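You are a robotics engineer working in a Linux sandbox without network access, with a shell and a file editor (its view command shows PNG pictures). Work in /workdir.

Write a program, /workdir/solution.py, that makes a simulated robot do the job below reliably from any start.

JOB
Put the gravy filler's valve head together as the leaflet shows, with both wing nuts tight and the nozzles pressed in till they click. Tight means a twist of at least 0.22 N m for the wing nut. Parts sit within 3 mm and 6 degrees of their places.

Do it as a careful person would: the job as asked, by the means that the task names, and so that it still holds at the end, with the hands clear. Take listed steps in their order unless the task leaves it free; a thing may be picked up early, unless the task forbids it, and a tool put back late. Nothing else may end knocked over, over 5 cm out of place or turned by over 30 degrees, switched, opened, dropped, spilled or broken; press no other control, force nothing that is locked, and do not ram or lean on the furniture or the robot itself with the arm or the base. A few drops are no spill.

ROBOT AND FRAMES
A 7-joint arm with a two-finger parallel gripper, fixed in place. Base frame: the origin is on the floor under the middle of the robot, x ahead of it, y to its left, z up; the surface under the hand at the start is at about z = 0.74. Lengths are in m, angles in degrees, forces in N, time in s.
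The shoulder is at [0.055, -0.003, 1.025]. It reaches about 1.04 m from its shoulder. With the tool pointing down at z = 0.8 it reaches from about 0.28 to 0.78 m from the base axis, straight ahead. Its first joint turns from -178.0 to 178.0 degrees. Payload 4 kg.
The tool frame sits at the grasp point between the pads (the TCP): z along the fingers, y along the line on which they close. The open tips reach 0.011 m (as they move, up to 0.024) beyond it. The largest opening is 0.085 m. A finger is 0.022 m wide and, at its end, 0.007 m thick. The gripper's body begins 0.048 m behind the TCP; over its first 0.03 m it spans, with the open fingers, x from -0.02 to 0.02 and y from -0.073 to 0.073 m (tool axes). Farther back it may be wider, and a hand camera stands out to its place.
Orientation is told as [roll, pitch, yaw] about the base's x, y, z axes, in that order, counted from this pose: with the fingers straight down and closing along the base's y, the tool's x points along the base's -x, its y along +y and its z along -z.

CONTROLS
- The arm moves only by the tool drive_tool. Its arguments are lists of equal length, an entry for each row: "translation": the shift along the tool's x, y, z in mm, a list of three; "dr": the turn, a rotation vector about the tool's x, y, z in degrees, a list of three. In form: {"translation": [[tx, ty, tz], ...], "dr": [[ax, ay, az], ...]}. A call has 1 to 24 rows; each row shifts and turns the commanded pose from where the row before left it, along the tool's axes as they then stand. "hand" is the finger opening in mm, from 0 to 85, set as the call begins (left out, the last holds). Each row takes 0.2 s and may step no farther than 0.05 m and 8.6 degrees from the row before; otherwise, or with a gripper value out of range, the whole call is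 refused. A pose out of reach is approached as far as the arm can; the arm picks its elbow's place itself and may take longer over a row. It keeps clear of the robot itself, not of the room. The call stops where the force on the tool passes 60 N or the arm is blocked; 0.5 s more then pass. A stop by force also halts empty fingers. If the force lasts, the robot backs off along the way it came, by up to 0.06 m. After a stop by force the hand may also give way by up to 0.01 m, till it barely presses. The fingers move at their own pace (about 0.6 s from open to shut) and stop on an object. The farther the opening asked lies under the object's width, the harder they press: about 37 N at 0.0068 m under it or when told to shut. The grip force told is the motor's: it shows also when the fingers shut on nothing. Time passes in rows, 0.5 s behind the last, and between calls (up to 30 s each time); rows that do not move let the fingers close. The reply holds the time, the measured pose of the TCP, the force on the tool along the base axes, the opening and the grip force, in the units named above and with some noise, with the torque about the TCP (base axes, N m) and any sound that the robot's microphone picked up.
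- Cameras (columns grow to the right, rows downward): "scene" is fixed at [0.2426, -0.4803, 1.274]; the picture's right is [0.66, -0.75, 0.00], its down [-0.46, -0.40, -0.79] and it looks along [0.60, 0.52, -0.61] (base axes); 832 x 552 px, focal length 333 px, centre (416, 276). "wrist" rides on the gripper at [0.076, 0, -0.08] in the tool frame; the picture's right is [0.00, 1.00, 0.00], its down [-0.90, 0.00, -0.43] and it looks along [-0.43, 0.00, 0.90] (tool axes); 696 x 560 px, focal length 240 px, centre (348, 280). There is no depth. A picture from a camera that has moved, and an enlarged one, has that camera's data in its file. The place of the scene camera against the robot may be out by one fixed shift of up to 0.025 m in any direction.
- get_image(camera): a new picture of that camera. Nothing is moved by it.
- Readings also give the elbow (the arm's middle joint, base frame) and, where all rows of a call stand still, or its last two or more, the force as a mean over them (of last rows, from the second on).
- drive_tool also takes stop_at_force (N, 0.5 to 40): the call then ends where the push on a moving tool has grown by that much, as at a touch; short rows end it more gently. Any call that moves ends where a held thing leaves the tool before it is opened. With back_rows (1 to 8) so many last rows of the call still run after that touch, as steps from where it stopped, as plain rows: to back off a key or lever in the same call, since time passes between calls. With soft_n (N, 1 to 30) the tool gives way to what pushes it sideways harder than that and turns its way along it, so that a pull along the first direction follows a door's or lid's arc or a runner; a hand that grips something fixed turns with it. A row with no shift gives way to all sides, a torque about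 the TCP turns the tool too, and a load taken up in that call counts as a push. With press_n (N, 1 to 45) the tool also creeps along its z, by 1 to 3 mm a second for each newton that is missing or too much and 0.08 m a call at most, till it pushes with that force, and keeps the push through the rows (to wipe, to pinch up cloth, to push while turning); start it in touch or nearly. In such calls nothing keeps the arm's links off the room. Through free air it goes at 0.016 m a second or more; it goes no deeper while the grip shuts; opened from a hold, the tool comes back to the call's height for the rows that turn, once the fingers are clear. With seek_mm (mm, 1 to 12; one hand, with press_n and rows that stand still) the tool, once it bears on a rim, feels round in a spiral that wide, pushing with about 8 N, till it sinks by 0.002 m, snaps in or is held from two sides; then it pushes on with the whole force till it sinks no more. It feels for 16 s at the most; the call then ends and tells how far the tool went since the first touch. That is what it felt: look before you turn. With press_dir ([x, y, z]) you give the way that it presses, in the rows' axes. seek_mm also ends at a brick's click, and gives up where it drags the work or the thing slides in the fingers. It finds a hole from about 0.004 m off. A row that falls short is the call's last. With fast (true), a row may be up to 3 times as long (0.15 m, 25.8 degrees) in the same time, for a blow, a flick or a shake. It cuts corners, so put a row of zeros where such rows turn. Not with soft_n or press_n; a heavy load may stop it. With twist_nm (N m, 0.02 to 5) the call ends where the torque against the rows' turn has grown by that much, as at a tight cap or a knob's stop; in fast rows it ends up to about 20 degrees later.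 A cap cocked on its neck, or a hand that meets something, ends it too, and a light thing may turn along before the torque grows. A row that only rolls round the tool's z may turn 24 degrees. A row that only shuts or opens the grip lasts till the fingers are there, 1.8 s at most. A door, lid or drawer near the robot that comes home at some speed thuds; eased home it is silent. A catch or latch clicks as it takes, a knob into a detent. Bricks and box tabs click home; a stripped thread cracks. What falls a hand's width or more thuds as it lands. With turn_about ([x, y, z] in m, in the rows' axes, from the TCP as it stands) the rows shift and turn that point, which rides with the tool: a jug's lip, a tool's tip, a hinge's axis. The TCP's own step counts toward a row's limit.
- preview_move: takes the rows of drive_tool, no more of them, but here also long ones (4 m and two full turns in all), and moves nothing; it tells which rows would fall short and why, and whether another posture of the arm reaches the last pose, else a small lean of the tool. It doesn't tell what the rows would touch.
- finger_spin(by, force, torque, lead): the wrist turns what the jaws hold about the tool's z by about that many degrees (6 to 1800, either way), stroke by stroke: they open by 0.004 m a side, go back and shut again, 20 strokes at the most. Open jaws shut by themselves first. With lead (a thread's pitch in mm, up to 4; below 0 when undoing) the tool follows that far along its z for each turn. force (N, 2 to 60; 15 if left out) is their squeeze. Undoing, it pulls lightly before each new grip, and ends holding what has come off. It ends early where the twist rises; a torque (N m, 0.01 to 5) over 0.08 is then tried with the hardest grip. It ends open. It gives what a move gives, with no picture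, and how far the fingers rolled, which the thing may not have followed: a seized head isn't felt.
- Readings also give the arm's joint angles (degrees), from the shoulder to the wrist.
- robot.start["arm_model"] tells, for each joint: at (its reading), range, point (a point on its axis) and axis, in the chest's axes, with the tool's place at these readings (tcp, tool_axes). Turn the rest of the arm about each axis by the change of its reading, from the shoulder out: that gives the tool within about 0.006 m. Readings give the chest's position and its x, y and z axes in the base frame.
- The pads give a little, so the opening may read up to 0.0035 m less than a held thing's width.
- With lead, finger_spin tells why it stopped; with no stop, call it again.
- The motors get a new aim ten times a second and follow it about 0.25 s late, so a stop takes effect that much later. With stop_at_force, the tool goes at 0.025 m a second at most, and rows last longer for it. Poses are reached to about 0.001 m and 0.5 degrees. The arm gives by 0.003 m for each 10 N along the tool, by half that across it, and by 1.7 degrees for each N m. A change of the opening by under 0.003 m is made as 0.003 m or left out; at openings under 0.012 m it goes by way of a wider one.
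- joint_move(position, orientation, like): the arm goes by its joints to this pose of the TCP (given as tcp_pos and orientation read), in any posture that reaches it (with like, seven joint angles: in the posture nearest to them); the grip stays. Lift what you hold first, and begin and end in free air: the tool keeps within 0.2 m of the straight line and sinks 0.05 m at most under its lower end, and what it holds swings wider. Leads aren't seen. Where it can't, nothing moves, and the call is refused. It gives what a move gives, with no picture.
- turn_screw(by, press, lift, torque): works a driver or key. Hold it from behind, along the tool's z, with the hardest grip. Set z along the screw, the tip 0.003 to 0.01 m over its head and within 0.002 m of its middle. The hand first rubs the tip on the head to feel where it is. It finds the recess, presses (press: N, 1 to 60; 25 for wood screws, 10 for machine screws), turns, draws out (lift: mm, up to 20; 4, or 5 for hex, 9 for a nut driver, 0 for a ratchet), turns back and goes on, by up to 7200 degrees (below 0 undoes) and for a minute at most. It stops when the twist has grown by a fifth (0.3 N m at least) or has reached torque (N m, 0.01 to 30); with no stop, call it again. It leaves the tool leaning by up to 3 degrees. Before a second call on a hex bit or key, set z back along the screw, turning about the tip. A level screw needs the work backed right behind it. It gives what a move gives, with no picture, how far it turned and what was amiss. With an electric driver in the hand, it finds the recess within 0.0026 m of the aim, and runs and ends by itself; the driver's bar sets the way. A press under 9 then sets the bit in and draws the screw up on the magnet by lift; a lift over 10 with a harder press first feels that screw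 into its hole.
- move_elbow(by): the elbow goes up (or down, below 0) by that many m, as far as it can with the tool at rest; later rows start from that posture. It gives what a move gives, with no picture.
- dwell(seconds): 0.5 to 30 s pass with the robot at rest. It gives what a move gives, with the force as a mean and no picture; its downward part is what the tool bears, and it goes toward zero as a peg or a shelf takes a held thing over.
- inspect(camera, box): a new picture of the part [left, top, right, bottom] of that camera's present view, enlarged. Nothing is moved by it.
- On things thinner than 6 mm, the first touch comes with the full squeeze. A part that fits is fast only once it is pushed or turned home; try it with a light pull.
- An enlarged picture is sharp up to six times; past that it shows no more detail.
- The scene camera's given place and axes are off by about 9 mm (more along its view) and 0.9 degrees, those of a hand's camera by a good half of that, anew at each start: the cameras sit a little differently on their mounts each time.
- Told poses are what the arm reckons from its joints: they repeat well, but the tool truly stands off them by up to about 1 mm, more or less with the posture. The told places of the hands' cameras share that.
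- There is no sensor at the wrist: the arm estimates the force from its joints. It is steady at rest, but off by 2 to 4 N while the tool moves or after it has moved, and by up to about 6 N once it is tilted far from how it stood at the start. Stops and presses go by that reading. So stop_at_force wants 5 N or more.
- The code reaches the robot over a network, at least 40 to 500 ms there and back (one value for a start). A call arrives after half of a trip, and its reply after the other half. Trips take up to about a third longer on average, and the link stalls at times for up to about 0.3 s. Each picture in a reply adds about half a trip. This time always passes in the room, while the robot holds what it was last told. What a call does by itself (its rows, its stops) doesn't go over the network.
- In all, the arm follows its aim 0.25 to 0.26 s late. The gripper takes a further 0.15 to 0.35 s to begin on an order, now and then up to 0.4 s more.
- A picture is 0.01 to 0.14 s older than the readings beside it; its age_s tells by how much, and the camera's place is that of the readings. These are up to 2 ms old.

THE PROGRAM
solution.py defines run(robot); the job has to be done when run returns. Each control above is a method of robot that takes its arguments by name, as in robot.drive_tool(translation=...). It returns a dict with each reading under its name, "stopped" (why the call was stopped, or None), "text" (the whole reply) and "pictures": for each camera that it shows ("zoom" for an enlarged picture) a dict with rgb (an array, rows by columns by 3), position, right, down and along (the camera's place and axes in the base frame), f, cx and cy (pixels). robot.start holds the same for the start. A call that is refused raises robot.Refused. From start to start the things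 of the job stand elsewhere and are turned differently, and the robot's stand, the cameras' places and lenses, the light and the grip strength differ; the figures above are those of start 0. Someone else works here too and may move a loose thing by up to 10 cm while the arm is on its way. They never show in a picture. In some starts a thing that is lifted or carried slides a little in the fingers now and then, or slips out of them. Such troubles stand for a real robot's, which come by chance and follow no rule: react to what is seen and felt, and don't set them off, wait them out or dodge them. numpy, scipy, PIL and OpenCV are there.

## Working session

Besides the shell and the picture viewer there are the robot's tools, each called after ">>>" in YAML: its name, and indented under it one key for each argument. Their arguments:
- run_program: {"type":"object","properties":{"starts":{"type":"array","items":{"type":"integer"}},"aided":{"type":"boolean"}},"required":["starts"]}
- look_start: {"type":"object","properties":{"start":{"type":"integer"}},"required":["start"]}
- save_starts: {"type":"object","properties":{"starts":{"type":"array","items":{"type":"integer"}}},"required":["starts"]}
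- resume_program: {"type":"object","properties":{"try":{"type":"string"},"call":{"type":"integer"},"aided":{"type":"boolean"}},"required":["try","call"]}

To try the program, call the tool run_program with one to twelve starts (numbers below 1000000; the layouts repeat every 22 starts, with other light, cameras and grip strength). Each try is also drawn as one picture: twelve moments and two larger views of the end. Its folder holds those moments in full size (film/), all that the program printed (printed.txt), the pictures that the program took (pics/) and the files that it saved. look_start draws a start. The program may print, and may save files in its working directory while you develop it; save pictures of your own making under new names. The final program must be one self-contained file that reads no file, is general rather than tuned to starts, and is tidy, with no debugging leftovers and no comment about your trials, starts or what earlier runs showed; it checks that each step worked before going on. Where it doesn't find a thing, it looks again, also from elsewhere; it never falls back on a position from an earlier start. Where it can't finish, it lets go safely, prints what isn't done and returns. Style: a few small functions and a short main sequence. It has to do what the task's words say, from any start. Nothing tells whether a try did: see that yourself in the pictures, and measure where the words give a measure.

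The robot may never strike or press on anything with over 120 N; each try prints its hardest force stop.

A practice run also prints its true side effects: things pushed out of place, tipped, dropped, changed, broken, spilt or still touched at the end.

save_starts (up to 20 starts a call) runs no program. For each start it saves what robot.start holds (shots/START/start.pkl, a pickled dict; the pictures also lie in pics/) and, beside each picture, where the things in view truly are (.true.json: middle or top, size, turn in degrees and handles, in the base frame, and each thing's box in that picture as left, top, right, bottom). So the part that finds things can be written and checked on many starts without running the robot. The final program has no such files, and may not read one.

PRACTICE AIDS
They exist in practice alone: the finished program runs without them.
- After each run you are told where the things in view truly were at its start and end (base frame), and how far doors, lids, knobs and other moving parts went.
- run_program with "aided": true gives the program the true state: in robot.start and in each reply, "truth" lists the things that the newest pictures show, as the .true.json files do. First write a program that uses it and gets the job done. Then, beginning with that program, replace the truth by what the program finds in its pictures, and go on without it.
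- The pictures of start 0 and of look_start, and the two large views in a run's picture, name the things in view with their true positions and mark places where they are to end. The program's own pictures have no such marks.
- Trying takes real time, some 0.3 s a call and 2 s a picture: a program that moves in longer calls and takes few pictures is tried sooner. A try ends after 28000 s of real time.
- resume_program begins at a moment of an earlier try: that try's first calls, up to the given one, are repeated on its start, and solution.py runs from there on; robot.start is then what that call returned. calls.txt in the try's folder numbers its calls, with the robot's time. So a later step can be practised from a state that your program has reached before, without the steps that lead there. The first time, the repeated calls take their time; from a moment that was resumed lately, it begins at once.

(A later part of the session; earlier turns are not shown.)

>>> run_program:
  starts: [112,113,114,115,116,117,118,119,120,121,122,123]
  aided: false

```text
start 112: the program ran to its end; ended at 2019 s after 1035 calls; force stops 0; side effects: none; picture: runs/035_start112/film.png
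truly, at the start (base frame, m): valve seat middle [0.536, 0.435, 0.769], turned 148.0 degrees; valve seat middle [0.459, 0.313, 0.751], turned -18.0 degrees; valve seat middle [0.458, 0.196, 0.751], turned -76.0 degrees; poppet middle [0.737, 0.25, 0.759], turned -1.0 degrees; poppet middle [0.669, 0.561, 0.759], turned -48.0 degrees; poppet middle [0.736, 0.201, 0.759], turned -169.0 degrees; spring middle [0.746, 0.161, 0.753], turned 34.0 degrees; spring middle [0.486, 0.253, 0.753], turned -44.0 degrees; spring middle [0.473, 0.146, 0.753], turned -151.0 degrees; sight tube middle [0.626, -0.039, 0.76], turned -178.0 degrees; sight tube middle [0.572, -0.161, 0.783], turned 61.0 degrees; sight tube middle [0.49, -0.218, 0.765], turned 55.0 degrees; head cover middle [0.675, 0.1, 0.758], turned -90.0 degrees; wing nut middle [0.617, 0.17, 0.749], turned -148.0 degrees; wing nut middle [0.804, -0.269, 0.749], turned -85.0 degrees; nozzle middle [0.683, -0.054, 0.753], turned 139.0 degrees
truly, at the end (base frame, m): valve seat middle [0.55, 0.156, 0.781], turned -168.0 degrees; valve seat middle [0.55, 0.044, 0.781], turned -107.0 degrees; valve seat middle [0.55, 0.1, 0.781], turned 103.0 degrees; sight tube middle [0.55, 0.156, 0.804], turned 57.0 degrees; sight tube middle [0.551, 0.101, 0.804], turned -135.0 degrees; sight tube middle [0.55, 0.045, 0.804], turned -110.0 degrees; head cover middle [0.551, 0.1, 0.835], turned -90.0 degrees; wing nut middle [0.55, 0.206, 0.853], turned 52.0 degrees; wing nut middle [0.55, -0.006, 0.853], turned 83.0 degrees; nozzle middle [0.551, 0.044, 0.853], turned 32.0 degrees; nozzle middle [0.551, 0.156, 0.853], turned -53.0 degrees; nozzle middle [0.551, 0.1, 0.853], turned -90.0 degrees; cover rest middle [0.675, 0.1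, 0.746], turned -90.0 degrees; drying board middle [0.63, -0.2, 0.749], turned -90.0 degrees; leaflet middle [0.881, 0.132, 0.873], turned -88.0 degrees
The wing nuts took twists of 1.44 and 0.66 N m.
Clicks heard from the nozzles: 3.
The valve head is together: the wing nuts are tight and the nozzles are home.

start 113: the program ran to its end; ended at 1947 s after 1060 calls; force stops 0; side effects: none; picture: runs/035_start113/film.png
truly, at the start (base frame, m): valve seat middle [0.677, 0.338, 0.769], turned -76.0 degrees; valve seat middle [0.614, 0.442, 0.751], turned -169.0 degrees; valve seat middle [0.579, 0.276, 0.769], turned -173.0 degrees; poppet middle [0.567, 0.142, 0.763], turned 4.0 degrees; poppet middle [0.411, 0.222, 0.759], turned 68.0 degrees; poppet middle [0.813, 0.382, 0.759], turned 177.0 degrees; spring middle [0.754, 0.167, 0.753], turned 51.0 degrees; spring middle [0.77, 0.241, 0.753], turned 134.0 degrees; spring middle [0.497, 0.436, 0.753], turned 55.0 degrees; sight tube middle [0.629, -0.329, 0.783], turned 33.0 degrees; sight tube middle [0.801, -0.301, 0.76], turned -82.0 degrees; sight tube middle [0.49, -0.181, 0.765], turned 146.0 degrees; head cover middle [0.717, -0.01, 0.758], turned -106.0 degrees; wing nut middle [0.632, -0.273, 0.767], turned 9.0 degrees; wing nut middle [0.477, -0.077, 0.749], turned 136.0 degrees; nozzle middle [0.416, -0.209, 0.752], turned -56.0 degrees
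truly, at the end (base frame, m): valve seat middle [0.55, -0.001, 0.781], turned -16.0 degrees; valve seat middle [0.55, -0.057, 0.781], turned -150.0 degrees; valve seat middle [0.55, 0.056, 0.781], turned -99.0 degrees; poppet middle [0.551, -0.001, 0.797], turned 6.0 degrees; poppet middle [0.551, -0.057, 0.797], turned -108.0 degrees; spring middle [0.551, -0.058, 0.815], turned 170.0 degrees; sight tube middle [0.55, -0.001, 0.804], turned -122.0 degrees; sight tube middle [0.55, -0.057, 0.804], turned 34.0 degrees; sight tube middle [0.551, 0.056, 0.804], turned -53.0 degrees; head cover middle [0.551, 0.0, 0.835], turned -90.0 degrees; wing nut middle [0.55, 0.106, 0.853], turned -114.0 degrees; wing nut middle [0.55, -0.106, 0.853], turned 33.0 degrees; nozzle middle [0.551, 0.055, 0.853], turned -89.0 degrees; nozzle middle [0.55, 0.0, 0.853], turned -81.0 degrees; nozzle middle [0.551, -0.057, 0.853], turned -103.0 degrees; cover rest middle [0.712, 0.029, 0.746], turned -82.0 degrees
The wing nuts took twists of 1.38 and 0.89 N m.
Clicks heard from the nozzles: 3.
The valve head is together: the wing nuts are tight and the nozzles are home.

start 114: the program ran to its end; ended at 1969 s after 1058 calls; force stops 0; side effects: none; picture: runs/035_start114/film.png
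truly, at the start (base frame, m): valve seat middle [0.696, 0.442, 0.769], turned -118.0 degrees; valve seat middle [0.635, 0.146, 0.755], turned -86.0 degrees; valve seat middle [0.486, 0.025, 0.751], turned 151.0 degrees; poppet middle [0.445, 0.273, 0.759], turned -79.0 degrees; poppet middle [0.676, 0.204, 0.759], turned -108.0 degrees; poppet middle [0.835, 0.348, 0.759], turned -51.0 degrees; spring middle [0.592, 0.497, 0.753], turned -122.0 degrees; spring middle [0.469, 0.244, 0.749], turned -86.0 degrees; spring middle [0.747, 0.063, 0.753], turned -128.0 degrees; sight tube middle [0.568, -0.391, 0.765], turned 19.0 degrees; sight tube middle [0.772, -0.258, 0.765], turned 75.0 degrees; sight tube middle [0.65, -0.42, 0.76], turned 7.0 degrees; head cover middle [0.676, 0.029, 0.758], turned -89.0 degrees; wing nut middle [0.565, -0.112, 0.749], turned 12.0 degrees; wing nut middle [0.755, -0.369, 0.749], turned -150.0 degrees; nozzle middle [0.426, -0.038, 0.752], turned -2.0 degrees
truly, at the end (base frame, m): sight tube middle [0.551, 0.049, 0.804], turned 154.0 degrees; sight tube middle [0.551, 0.107, 0.804], turned 179.0 degrees; sight tube middle [0.551, -0.006, 0.804], turned -147.0 degrees; head cover middle [0.55, 0.051, 0.835], turned -90.0 degrees; wing nut middle [0.55, 0.156, 0.853], turned 119.0 degrees; wing nut middle [0.55, -0.056, 0.853], turned -165.0 degrees; nozzle middle [0.55, -0.006, 0.853], turned -69.0 degrees; nozzle middle [0.55, 0.05, 0.853], turned -91.0 degrees; nozzle middle [0.55, 0.106, 0.853], turned -87.0 degrees; cover rest middle [0.677, 0.029, 0.746], turned -89.0 degrees; drying board middle [0.63, -0.25, 0.749], turned -90.0 degrees; leaflet middle [0.894, 0.04, 0.873], turned -94.0 degrees
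The wing nuts took twists of 1.50 and 0.95 N m.
Clicks heard from the nozzles: 3.
The valve head is together: the wing nuts are tight and the nozzles are home.

start 115: the program ran to its end; ended at 2137 s after 1115 calls; force stops 0; side effects: none; picture: runs/035_start115/film.png
truly, at the start (base frame, m): valve seat middle [0.662, 0.088, 0.769], turned -149.0 degrees; valve seat middle [0.741, 0.238, 0.751], turned 163.0 degrees; valve seat middle [0.489, -0.127, 0.751], turned -159.0 degrees; poppet middle [0.588, 0.294, 0.759], turned -3.0 degrees; poppet middle [0.71, -0.063, 0.759], turned 10.0 degrees; poppet middle [0.419, -0.153, 0.759], turned 170.0 degrees; spring middle [0.724, 0.011, 0.771], turned -91.0 degrees; spring middle [0.489, 0.075, 0.753], turned -55.0 degrees; spring middle [0.612, 0.08, 0.771], turned 4.0 degrees; sight tube middle [0.593, -0.667, 0.765], turned -154.0 degrees; sight tube middle [0.766, -0.618, 0.765], turned 83.0 degrees; sight tube middle [0.642, -0.367, 0.765], turned -74.0 degrees; head cover middle [0.719, -0.23, 0.758], turned -90.0 degrees; wing nut middle [0.488, -0.34, 0.749], turned 63.0 degrees; wing nut middle [0.563, -0.532, 0.767], turned -63.0 degrees; nozzle middle [0.803, -0.44, 0.752], turned 98.0 degrees
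truly, at the end (base frame, m): valve seat middle [0.55, -0.256, 0.781], turned 100.0 degrees; valve seat middle [0.55, -0.144, 0.781], turned 163.0 degrees; valve seat middle [0.55, -0.2, 0.781], turned -162.0 degrees; sight tube middle [0.55, -0.201, 0.804], turned -169.0 degrees; sight tube middle [0.55, -0.256, 0.804], turned 23.0 degrees; sight tube middle [0.551, -0.144, 0.804], turned 106.0 degrees; head cover middle [0.549, -0.2, 0.835], turned -90.0 degrees; wing nut middle [0.55, -0.306, 0.853], turned -129.0 degrees; wing nut middle [0.55, -0.094, 0.853], turned 59.0 degrees; nozzle middle [0.549, -0.144, 0.853], turned 88.0 degrees; nozzle middle [0.549, -0.256, 0.853], turned 11.0 degrees; nozzle middle [0.549, -0.2, 0.853], turned 122.0 degrees; cover rest middle [0.719, -0.23, 0.746], turned -90.0 degrees; drying board middle [0.63, -0.5, 0.749], turned -90.0 degrees; leaflet middle [0.915, -0.112, 0.873], turned -77.0 degrees
Mishap at 373 s: stopped in row 22: the held thing left the tool.
Mishap at 373 s: the valve seat didn't get into its place.
Mishap at 950 s: stopped in row 11: the held thing left the tool.
Mishap at 1078 s: stopped in row 7: the held thing left the tool.
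The wing nuts took twists of 1.32 and 0.60 N m.
Mishap at 2031 s: the nozzle didn't get into its place.
Clicks heard from the nozzles: 3.
The valve head is together: the wing nuts are tight and the nozzles are home.

start 116: the program ran to its end; ended at 1899 s after 1022 calls; force stops 0; side effects: none; picture: runs/035_start116/film.png
truly, at the start (base frame, m): valve seat middle [0.688, 0.332, 0.769], turned 33.0 degrees; valve seat middle [0.604, 0.173, 0.755], turned 149.0 degrees; valve seat middle [0.495, 0.285, 0.751], turned -165.0 degrees; poppet middle [0.42, 0.357, 0.759], turned -108.0 degrees; poppet middle [0.636, 0.437, 0.759], turned -65.0 degrees; poppet middle [0.397, 0.153, 0.759], turned -158.0 degrees; spring middle [0.711, 0.254, 0.771], turned 17.0 degrees; spring middle [0.671, 0.198, 0.771], turned 135.0 degrees; spring middle [0.72, 0.466, 0.753], turned 35.0 degrees; sight tube middle [0.644, -0.45, 0.765], turned 102.0 degrees; sight tube middle [0.751, -0.153, 0.765], turned 170.0 degrees; sight tube middle [0.653, -0.236, 0.782], turned 50.0 degrees; head cover middle [0.714, 0.045, 0.758], turned -78.0 degrees; wing nut middle [0.633, -0.157, 0.749], turned -176.0 degrees; wing nut middle [0.487, -0.233, 0.749], turned -180.0 degrees; nozzle middle [0.441, -0.374, 0.752], turned -109.0 degrees
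truly, at the end (base frame, m): valve seat middle [0.55, 0.056, 0.781], turned 79.0 degrees; valve seat middle [0.55, -0.056, 0.781], turned -63.0 degrees; valve seat middle [0.55, 0.0, 0.781], turned -78.0 degrees; sight tube middle [0.551, -0.056, 0.804], turned -4.0 degrees; sight tube middle [0.551, 0.057, 0.804], turned -55.0 degrees; sight tube middle [0.549, 0.001, 0.804], turned -115.0 degrees; head cover middle [0.55, 0.0, 0.835], turned -90.0 degrees; wing nut middle [0.55, 0.106, 0.853], turned 65.0 degrees; wing nut middle [0.55, -0.106, 0.853], turned 26.0 degrees; nozzle middle [0.55, 0.0, 0.853], turned -90.0 degrees; nozzle middle [0.55, -0.056, 0.853], turned -179.0 degrees; nozzle middle [0.55, 0.056, 0.853], turned -91.0 degrees; cover rest middle [0.714, 0.045, 0.746], turned -78.0 degrees; drying board middle [0.63, -0.3, 0.749], turned -90.0 degrees; leaflet middle [0.919, 0.079, 0.873], turned -92.0 degrees
The wing nuts took twists of 1.35 and 0.98 N m.
Clicks heard from the nozzles: 3.
The valve head is together: the wing nuts are tight and the nozzles are home.

start 117: the program ran to its end; ended at 1985 s after 1061 calls; force stops 0; side effects: none; picture: runs/035_start117/film.png
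truly, at the start (base frame, m): valve seat middle [0.578, 0.455, 0.751], turned -178.0 degrees; valve seat middle [0.566, 0.201, 0.755], turned 64.0 degrees; valve seat middle [0.446, 0.436, 0.751], turned 23.0 degrees; poppet middle [0.596, 0.173, 0.752], turned -113.0 degrees; poppet middle [0.413, 0.149, 0.759], turned 112.0 degrees; poppet middle [0.456, 0.181, 0.752], turned -69.0 degrees; spring middle [0.641, 0.312, 0.771], turned 34.0 degrees; spring middle [0.804, 0.257, 0.753], turned 78.0 degrees; spring middle [0.643, 0.424, 0.771], turned 63.0 degrees; sight tube middle [0.54, -0.157, 0.76], turned 131.0 degrees; sight tube middle [0.617, -0.259, 0.783], turned -3.0 degrees; sight tube middle [0.476, -0.404, 0.765], turned 26.0 degrees; head cover middle [0.665, -0.017, 0.758], turned -104.0 degrees; wing nut middle [0.505, -0.284, 0.753], turned 135.0 degrees; wing nut middle [0.738, -0.176, 0.752], turned 136.0 degrees; nozzle middle [0.792, -0.301, 0.752], turned -170.0 degrees
truly, at the end (base frame, m): poppet middle [0.551, -0.055, 0.797], turned -76.0 degrees; spring middle [0.55, -0.056, 0.815], turned 34.0 degrees; sight tube middle [0.55, -0.055, 0.804], turned -125.0 degrees; sight tube middle [0.551, 0.001, 0.804], turned 118.0 degrees; head cover middle [0.55, 0.001, 0.835], turned -90.0 degrees; wing nut middle [0.55, -0.106, 0.853], turned -142.0 degrees; wing nut middle [0.55, 0.106, 0.853], turned -148.0 degrees; nozzle middle [0.55, 0.001, 0.853], turned -91.0 degrees; nozzle middle [0.55, 0.057, 0.853], turned -123.0 degrees; nozzle middle [0.55, -0.055, 0.853], turned -85.0 degrees; cover rest middle [0.683, 0.025, 0.746], turned -95.0 degrees; drying board middle [0.63, -0.3, 0.749], turned -90.0 degrees; leaflet middle [0.931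, -0.023, 0.873], turned -85.0 degrees
The wing nuts took twists of 1.57 and 1.12 N m.
Mishap at 1900 s: stopped in row 10: the held thing left the tool.
Clicks heard from the nozzles: 3.
The valve head is together: the wing nuts are tight and the nozzles are home.

start 118: the program ran to its end; ended at 2179 s after 1078 calls; force stops 0; side effects: none; picture: runs/035_start118/film.png
truly, at the start (base frame, m): valve seat middle [0.551, 0.042, 0.755], turned 6.0 degrees; valve seat middle [0.492, 0.171, 0.755], turned -89.0 degrees; valve seat middle [0.614, -0.05, 0.751], turned -10.0 degrees; poppet middle [0.453, 0.335, 0.759], turned -88.0 degrees; poppet middle [0.617, 0.396, 0.759], turned 59.0 degrees; poppet middle [0.746, -0.223, 0.759], turned -168.0 degrees; spring middle [0.735, 0.092, 0.771], turned 123.0 degrees; spring middle [0.458, 0.284, 0.753], turned 155.0 degrees; spring middle [0.481, 0.109, 0.753], turned -51.0 degrees; sight tube middle [0.475, -0.342, 0.765], turned 145.0 degrees; sight tube middle [0.589, -0.342, 0.783], turned -21.0 degrees; sight tube middle [0.678, -0.362, 0.783], turned -134.0 degrees; head cover middle [0.675, -0.091, 0.758], turned -90.0 degrees; wing nut middle [0.516, -0.561, 0.749], turned -130.0 degrees; wing nut middle [0.649, -0.527, 0.752], turned 158.0 degrees; nozzle middle [0.827, -0.456, 0.752], turned -105.0 degrees
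truly, at the end (base frame, m): poppet middle [0.549, -0.156, 0.797], turned -48.0 degrees; spring middle [0.549, -0.157, 0.815], turned -161.0 degrees; head cover middle [0.549, -0.1, 0.835], turned -90.0 degrees; wing nut middle [0.55, 0.006, 0.853], turned -60.0 degrees; wing nut middle [0.55, -0.206, 0.853], turned 39.0 degrees; nozzle middle [0.549, -0.044, 0.853], turned -78.0 degrees; nozzle middle [0.549, -0.156, 0.853], turned 55.0 degrees; nozzle middle [0.549, -0.1, 0.853], turned -90.0 degrees; cover rest middle [0.675, -0.091, 0.746], turned -90.0 degrees; drying board middle [0.64, -0.402, 0.749], turned -90.0 degrees; leaflet middle [0.883, -0.183, 0.873], turned -90.0 degrees
The wing nuts took twists of 1.26 and 0.85 N m.
Clicks heard from the nozzles: 3.
The valve head is together: the wing nuts are tight and the nozzles are home.

start 119: the program ran to its end; ended at 2318 s after 1156 calls; force stops 0; side effects: none; picture: runs/035_start119/film.png
truly, at the start (base frame, m): valve seat middle [0.721, 0.104, 0.751], turned -140.0 degrees; valve seat middle [0.479, 0.222, 0.755], turned 89.0 degrees; valve seat middle [0.493, 0.338, 0.755], turned 83.0 degrees; poppet middle [0.689, 0.095, 0.759], turned -51.0 degrees; poppet middle [0.895, 0.222, 0.759], turned 130.0 degrees; poppet middle [0.618, 0.425, 0.752], turned 144.0 degrees; spring middle [0.697, 0.396, 0.753], turned -165.0 degrees; spring middle [0.669, 0.348, 0.771], turned -99.0 degrees; spring middle [0.526, 0.132, 0.753], turned 34.0 degrees; sight tube middle [0.672, -0.084, 0.76], turned 113.0 degrees; sight tube middle [0.737, -0.49, 0.765], turned -32.0 degrees; sight tube middle [0.469, -0.444, 0.76], turned -75.0 degrees; head cover middle [0.737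, -0.067, 0.758], turned -84.0 degrees; wing nut middle [0.527, -0.331, 0.767], turned 170.0 degrees; wing nut middle [0.662, -0.194, 0.749], turned -156.0 degrees; nozzle middle [0.41, -0.106, 0.752], turned 22.0 degrees
truly, at the end (base frame, m): valve seat middle [0.6, 0.006, 0.781], turned -80.0 degrees; valve seat middle [0.6, -0.106, 0.781], turned 124.0 degrees; valve seat middle [0.6, -0.051, 0.781], turned 152.0 degrees; sight tube middle [0.599, -0.051, 0.804], turned -172.0 degrees; sight tube middle [0.6, 0.007, 0.804], turned 88.0 degrees; sight tube middle [0.599, -0.107, 0.804], turned 79.0 degrees; head cover middle [0.6, -0.051, 0.835], turned -90.0 degrees; wing nut middle [0.6, 0.056, 0.853], turned -56.0 degrees; wing nut middle [0.6, -0.156, 0.853], turned -107.0 degrees; nozzle middle [0.6, -0.106, 0.853], turned -97.0 degrees; nozzle middle [0.6, -0.051, 0.853], turned -98.0 degrees; nozzle middle [0.6, 0.005, 0.853], turned 60.0 degrees; cover rest middle [0.737, -0.067, 0.746], turned -84.0 degrees; leaflet middle [0.927, -0.064, 0.873], turned -87.0 degrees; drying board middle [0.632, -0.368, 0.749], turned -79.0 degrees
Mishap at 881 s: stopped in row 7: the held thing left the tool.
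The wing nuts took twists of 0.84 and 0.76 N m.
Clicks heard from the nozzles: 3.
The valve head is together: the wing nuts are tight and the nozzles are home.

start 120: the program ran to its end; ended at 2290 s after 1069 calls; force stops 0; side effects: none; picture: runs/035_start120/film.png
truly, at the start (base frame, m): valve seat middle [0.49, 0.16, 0.751], turned 35.0 degrees; valve seat middle [0.482, 0.081, 0.751], turned 100.0 degrees; valve seat middle [0.539, 0.463, 0.751], turned -79.0 degrees; poppet middle [0.788, 0.427, 0.759], turned -125.0 degrees; poppet middle [0.376, 0.28, 0.759], turned -97.0 degrees; poppet middle [0.469, -0.033, 0.752], turned 85.0 degrees; spring middle [0.646, 0.314, 0.771], turned -108.0 degrees; spring middle [0.617, 0.065, 0.753], turned -33.0 degrees; spring middle [0.762, 0.38, 0.753], turned 121.0 degrees; sight tube middle [0.675, -0.448, 0.765], turned -53.0 degrees; sight tube middle [0.652, -0.123, 0.76], turned 46.0 degrees; sight tube middle [0.473, -0.265, 0.76], turned -91.0 degrees; head cover middle [0.71, -0.009, 0.758], turned -85.0 degrees; wing nut middle [0.588, -0.253, 0.767], turned 90.0 degrees; wing nut middle [0.504, -0.322, 0.753], turned 41.0 degrees; nozzle middle [0.824, -0.24, 0.752], turned -46.0 degrees
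truly, at the end (base frame, m): valve seat middle [0.551, 0.056, 0.781], turned 114.0 degrees; valve seat middle [0.55, -0.056, 0.781], turned -6.0 degrees; sight tube middle [0.549, 0.0, 0.804], turned 127.0 degrees; sight tube middle [0.551, 0.056, 0.804], turned 122.0 degrees; sight tube middle [0.551, -0.056, 0.804], turned -35.0 degrees; head cover middle [0.55, 0.0, 0.835], turned -90.0 degrees; wing nut middle [0.55, 0.106, 0.853], turned 82.0 degrees; wing nut middle [0.55, -0.106, 0.853], turned -88.0 degrees; nozzle middle [0.55, 0.056, 0.853], turned -124.0 degrees; nozzle middle [0.55, 0.0, 0.853], turned -47.0 degrees; nozzle middle [0.55, -0.056, 0.853], turned -88.0 degrees; cover rest middle [0.704, -0.033, 0.746], turned -89.0 degrees; leaflet middle [0.91, 0.061, 0.873], turned -96.0 degrees; drying board middle [0.63, 0.3, 0.749], turned -90.0 degrees; drying board middle [0.63, -0.3, 0.749], turned -90.0 degrees
The wing nuts took twists of 1.28 and 0.66 N m.
Clicks heard from the nozzles: 3.
The valve head is together: the wing nuts are tight and the nozzles are home.

start 121: the program ran to its end; ended at 2032 s after 1066 calls; force stops 0; side effects: none; picture: runs/035_start121/film.png
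truly, at the start (base frame, m): valve seat middle [0.499, 0.374, 0.757], turned 116.0 degrees; valve seat middle [0.792, 0.298, 0.751], turned 76.0 degrees; valve seat middle [0.685, 0.486, 0.751], turned 108.0 degrees; poppet middle [0.473, 0.12, 0.759], turned -20.0 degrees; poppet middle [0.761, 0.138, 0.759], turned -163.0 degrees; poppet middle [0.618, -0.015, 0.759], turned -159.0 degrees; spring middle [0.717, 0.344, 0.771], turned -77.0 degrees; spring middle [0.486, 0.487, 0.753], turned 101.0 degrees; spring middle [0.67, 0.324, 0.771], turned 1.0 degrees; sight tube middle [0.472, -0.067, 0.765], turned -118.0 degrees; sight tube middle [0.623, -0.414, 0.76], turned 176.0 degrees; sight tube middle [0.476, -0.298, 0.765], turned 16.0 degrees; head cover middle [0.675, 0.05, 0.758], turned -90.0 degrees; wing nut middle [0.528, -0.166, 0.767], turned -121.0 degrees; wing nut middle [0.703, -0.12, 0.749], turned 157.0 degrees; nozzle middle [0.369, -0.12, 0.752], turned 130.0 degrees
truly, at the end (base frame, m): valve seat middle [0.55, -0.006, 0.781], turned 34.0 degrees; valve seat middle [0.55, 0.106, 0.781], turned 136.0 degrees; valve seat middle [0.55, 0.05, 0.781], turned 138.0 degrees; poppet middle [0.551, -0.006, 0.797], turned 85.0 degrees; poppet middle [0.55, 0.107, 0.797], turned -43.0 degrees; poppet middle [0.551, 0.05, 0.797], turned 66.0 degrees; sight tube middle [0.551, 0.05, 0.804], turned -31.0 degrees; sight tube middle [0.55, -0.006, 0.804], turned -35.0 degrees; sight tube middle [0.55, 0.106, 0.804], turned -147.0 degrees; head cover middle [0.55, 0.05, 0.835], turned -90.0 degrees; wing nut middle [0.55, -0.056, 0.853], turned 33.0 degrees; wing nut middle [0.55, 0.156, 0.853], turned 62.0 degrees; nozzle middle [0.55, -0.007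, 0.853], turned -154.0 degrees; nozzle middle [0.55, 0.049, 0.853], turned -11.0 degrees; nozzle middle [0.55, 0.105, 0.853], turned -9.0 degrees; cover rest middle [0.675, 0.05, 0.746], turned -90.0 degrees
Mishap at 924 s: stopped in row 7: the held thing left the tool.
Mishap at 924 s: the wing nut didn't get into its place.
The wing nuts took twists of 1.08 and 0.86 N m.
Mishap at 1890 s: stopped in row 9: the held thing left the tool.
Clicks heard from the nozzles: 3.
The valve head is together: the wing nuts are tight and the nozzles are home.

start 122: the program ran to its end; ended at 2266 s after 1040 calls; force stops 0; side effects: none; picture: runs/035_start122/film.png
truly, at the start (base frame, m): valve seat middle [0.347, -0.615, 0.751], turned -37.0 degrees; valve seat middle [0.383, -0.548, 0.755], turned 87.0 degrees; valve seat middle [0.585, -0.473, 0.751], turned 165.0 degrees; poppet middle [0.31, -0.739, 0.759], turned 12.0 degrees; poppet middle [0.24, -0.504, 0.759], turned 121.0 degrees; poppet middle [0.33, -0.79, 0.759], turned 62.0 degrees; spring middle [0.346, -0.658, 0.753], turned -83.0 degrees; spring middle [0.25, -0.626, 0.753], turned 150.0 degrees; spring middle [0.407, -0.593, 0.753], turned 54.0 degrees; sight tube middle [-0.267, -0.549, 0.76], turned 86.0 degrees; sight tube middle [0.124, -0.457, 0.765], turned 153.0 degrees; sight tube middle [-0.071, -0.686, 0.783], turned -88.0 degrees; head cover middle [0.2, -0.675, 0.758], turned -180.0 degrees; wing nut middle [-0.047, -0.769, 0.749], turned -113.0 degrees; wing nut middle [-0.112, -0.762, 0.752], turned 46.0 degrees; nozzle middle [0.194, -0.392, 0.752], turned 65.0 degrees
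truly, at the end (base frame, m): sight tube middle [0.143, -0.551, 0.804], turned -169.0 degrees; sight tube middle [0.2, -0.551, 0.804], turned 167.0 degrees; sight tube middle [0.255, -0.551, 0.804], turned 17.0 degrees; head cover middle [0.2, -0.551, 0.835], turned 180.0 degrees; wing nut middle [0.306, -0.55, 0.853], turned 145.0 degrees; wing nut middle [0.094, -0.55, 0.853], turned -11.0 degrees; nozzle middle [0.256, -0.551, 0.853], turned 179.0 degrees; nozzle middle [0.2, -0.551, 0.853], turned 156.0 degrees; nozzle middle [0.144, -0.551, 0.853], turned 180.0 degrees; cover rest middle [0.2, -0.675, 0.746], turned -180.0 degrees; drying board middle [-0.1, -0.63, 0.749], turned 180.0 degrees; leaflet middle [0.187, -0.926, 0.873], turned 179.0 degrees
The wing nuts took twists of 1.14 and 0.81 N m.
Clicks heard from the nozzles: 3.
The valve head is together: the wing nuts are tight and the nozzles are home.

start 123: the program ran to its end; ended at 2094 s after 991 calls; force stops 0; side effects: none; picture: runs/035_start123/film.png
truly, at the start (base frame, m): valve seat middle [0.575, 0.216, 0.751], turned -51.0 degrees; valve seat middle [0.603, 0.409, 0.769], turned -81.0 degrees; valve seat middle [0.746, 0.221, 0.751], turned -151.0 degrees; poppet middle [0.453, 0.352, 0.759], turned 103.0 degrees; poppet middle [0.804, 0.402, 0.752], turned -140.0 degrees; poppet middle [0.383, 0.147, 0.759], turned 139.0 degrees; spring middle [0.596, 0.328, 0.771], turned -114.0 degrees; spring middle [0.492, 0.443, 0.753], turned -64.0 degrees; spring middle [0.78, 0.467, 0.753], turned -18.0 degrees; sight tube middle [0.533, -0.4, 0.765], turned 179.0 degrees; sight tube middle [0.66, -0.229, 0.783], turned 134.0 degrees; sight tube middle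 [0.61, -0.392, 0.765], turned 76.0 degrees; head cover middle [0.696, 0.031, 0.758], turned 126.0 degrees; wing nut middle [0.48, -0.25, 0.749], turned -57.0 degrees; wing nut middle [0.772, -0.37, 0.749], turned 96.0 degrees; nozzle middle [0.388, -0.243, 0.752], turned -83.0 degrees
truly, at the end (base frame, m): sight tube middle [0.551, -0.005, 0.804], turned -32.0 degrees; sight tube middle [0.551, 0.049, 0.804], turned -106.0 degrees; head cover middle [0.551, 0.049, 0.835], turned 90.0 degrees; wing nut middle [0.55, 0.156, 0.853], turned -129.0 degrees; wing nut middle [0.55, -0.056, 0.853], turned -83.0 degrees; nozzle middle [0.551, 0.05, 0.853], turned -89.0 degrees; nozzle middle [0.551, -0.007, 0.853], turned 91.0 degrees; nozzle middle [0.55, 0.106, 0.853], turned -91.0 degrees; cover rest middle [0.703, 0.05, 0.746], turned -79.0 degrees; drying board middle [0.645, -0.241, 0.749], turned -94.0 degrees; leaflet middle [0.909, -0.042, 0.873], turned -92.0 degrees
The wing nuts took twists of 0.92 and 1.03 N m.
Clicks heard from the nozzles: 3.
The valve head is together: the wing nuts are tight and the nozzles are home.
```

```bash
cd /workdir && cat dev/audit.py && python3 dev/audit.py runs/035_start* && ls -la pics/m1.png; grep -h -i "hardest\|force stop" runs/035_start*/printed.txt | head
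```

```text
"montage of the program's own last close pictures of each open stack, before the cover is taken"
import sys,glob,json,numpy as np,cv2
def load(d):
    out=[]
    for f in sorted(glob.glob(d+'/pics/*_zoom.json'),key=lambda f:int(f.split('/')[-1].split('_')[0])):
        j=json.load(open(f)); j['n']=int(f.split('/')[-1].split('_')[0]); j['png']=f[:-4]+'png'; out.append(j)
    return out
def proj(j,P):
    P=np.array(P)-j['position']; z=P@j['along']; return np.array([j['cx']+j['f']*(P@j['right'])/z,j['cy']+j['f']*(P@j['down'])/z])
tiles=[]
for d in sys.argv[1:]:
    L=load(d)
    g=[j for j in L if abs(j['f']/L[0]['f']-2.5)<0.02 and 1.0<j['position'][2]<1.02 and abs(j['along'][2]+0.9)<0.012]
    P=np.array([j['position'] for j in g[-4:]]); c=P.mean(0); c[2]=0.805; ax=(P[0]+P[1]-P[2]-P[3])*(1,1,0); ax/=np.linalg.norm(ax)
    wide=[i for i,j in enumerate(L) if abs(j['f']/L[0]['f']-1)<0.02 and j['position'][2]>1.15 and j['n']<g[0]['n']]
    row=[]
    for k in (-1,0,1):
        p=c+0.056*k*ax
        j=[j for j in L[:wide[-1]] if j['f']>500 and np.linalg.norm(proj(j,p)-(348,280))<70 and np.linalg.norm(p-j['position'])<0.3][-1]
        im=cv2.imread(j['png']); u=proj(j,p); s=j['f']/np.linalg.norm(p-j['position'])*0.04
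        M=np.array([[130/s,0,130-u[0]*130/s],[0,130/s,125-u[1]*130/s]]); row.append(cv2.warpAffine(im,M,(260,250),flags=cv2.INTER_AREA))
    t=np.hstack(row); cv2.putText(t,d.split('start')[-1],(3,18),0,0.6,(255,0,255),2); tiles.append(t)
if len(tiles)%2: tiles.append(0*tiles[0])
cv2.imwrite('pics/m1.png',np.vstack([np.hstack(tiles[i:i+2]) for i in range(0,len(tiles),2)]))
-rw-r--r-- 1 agent agent 3306730 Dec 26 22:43 pics/m1.png
```

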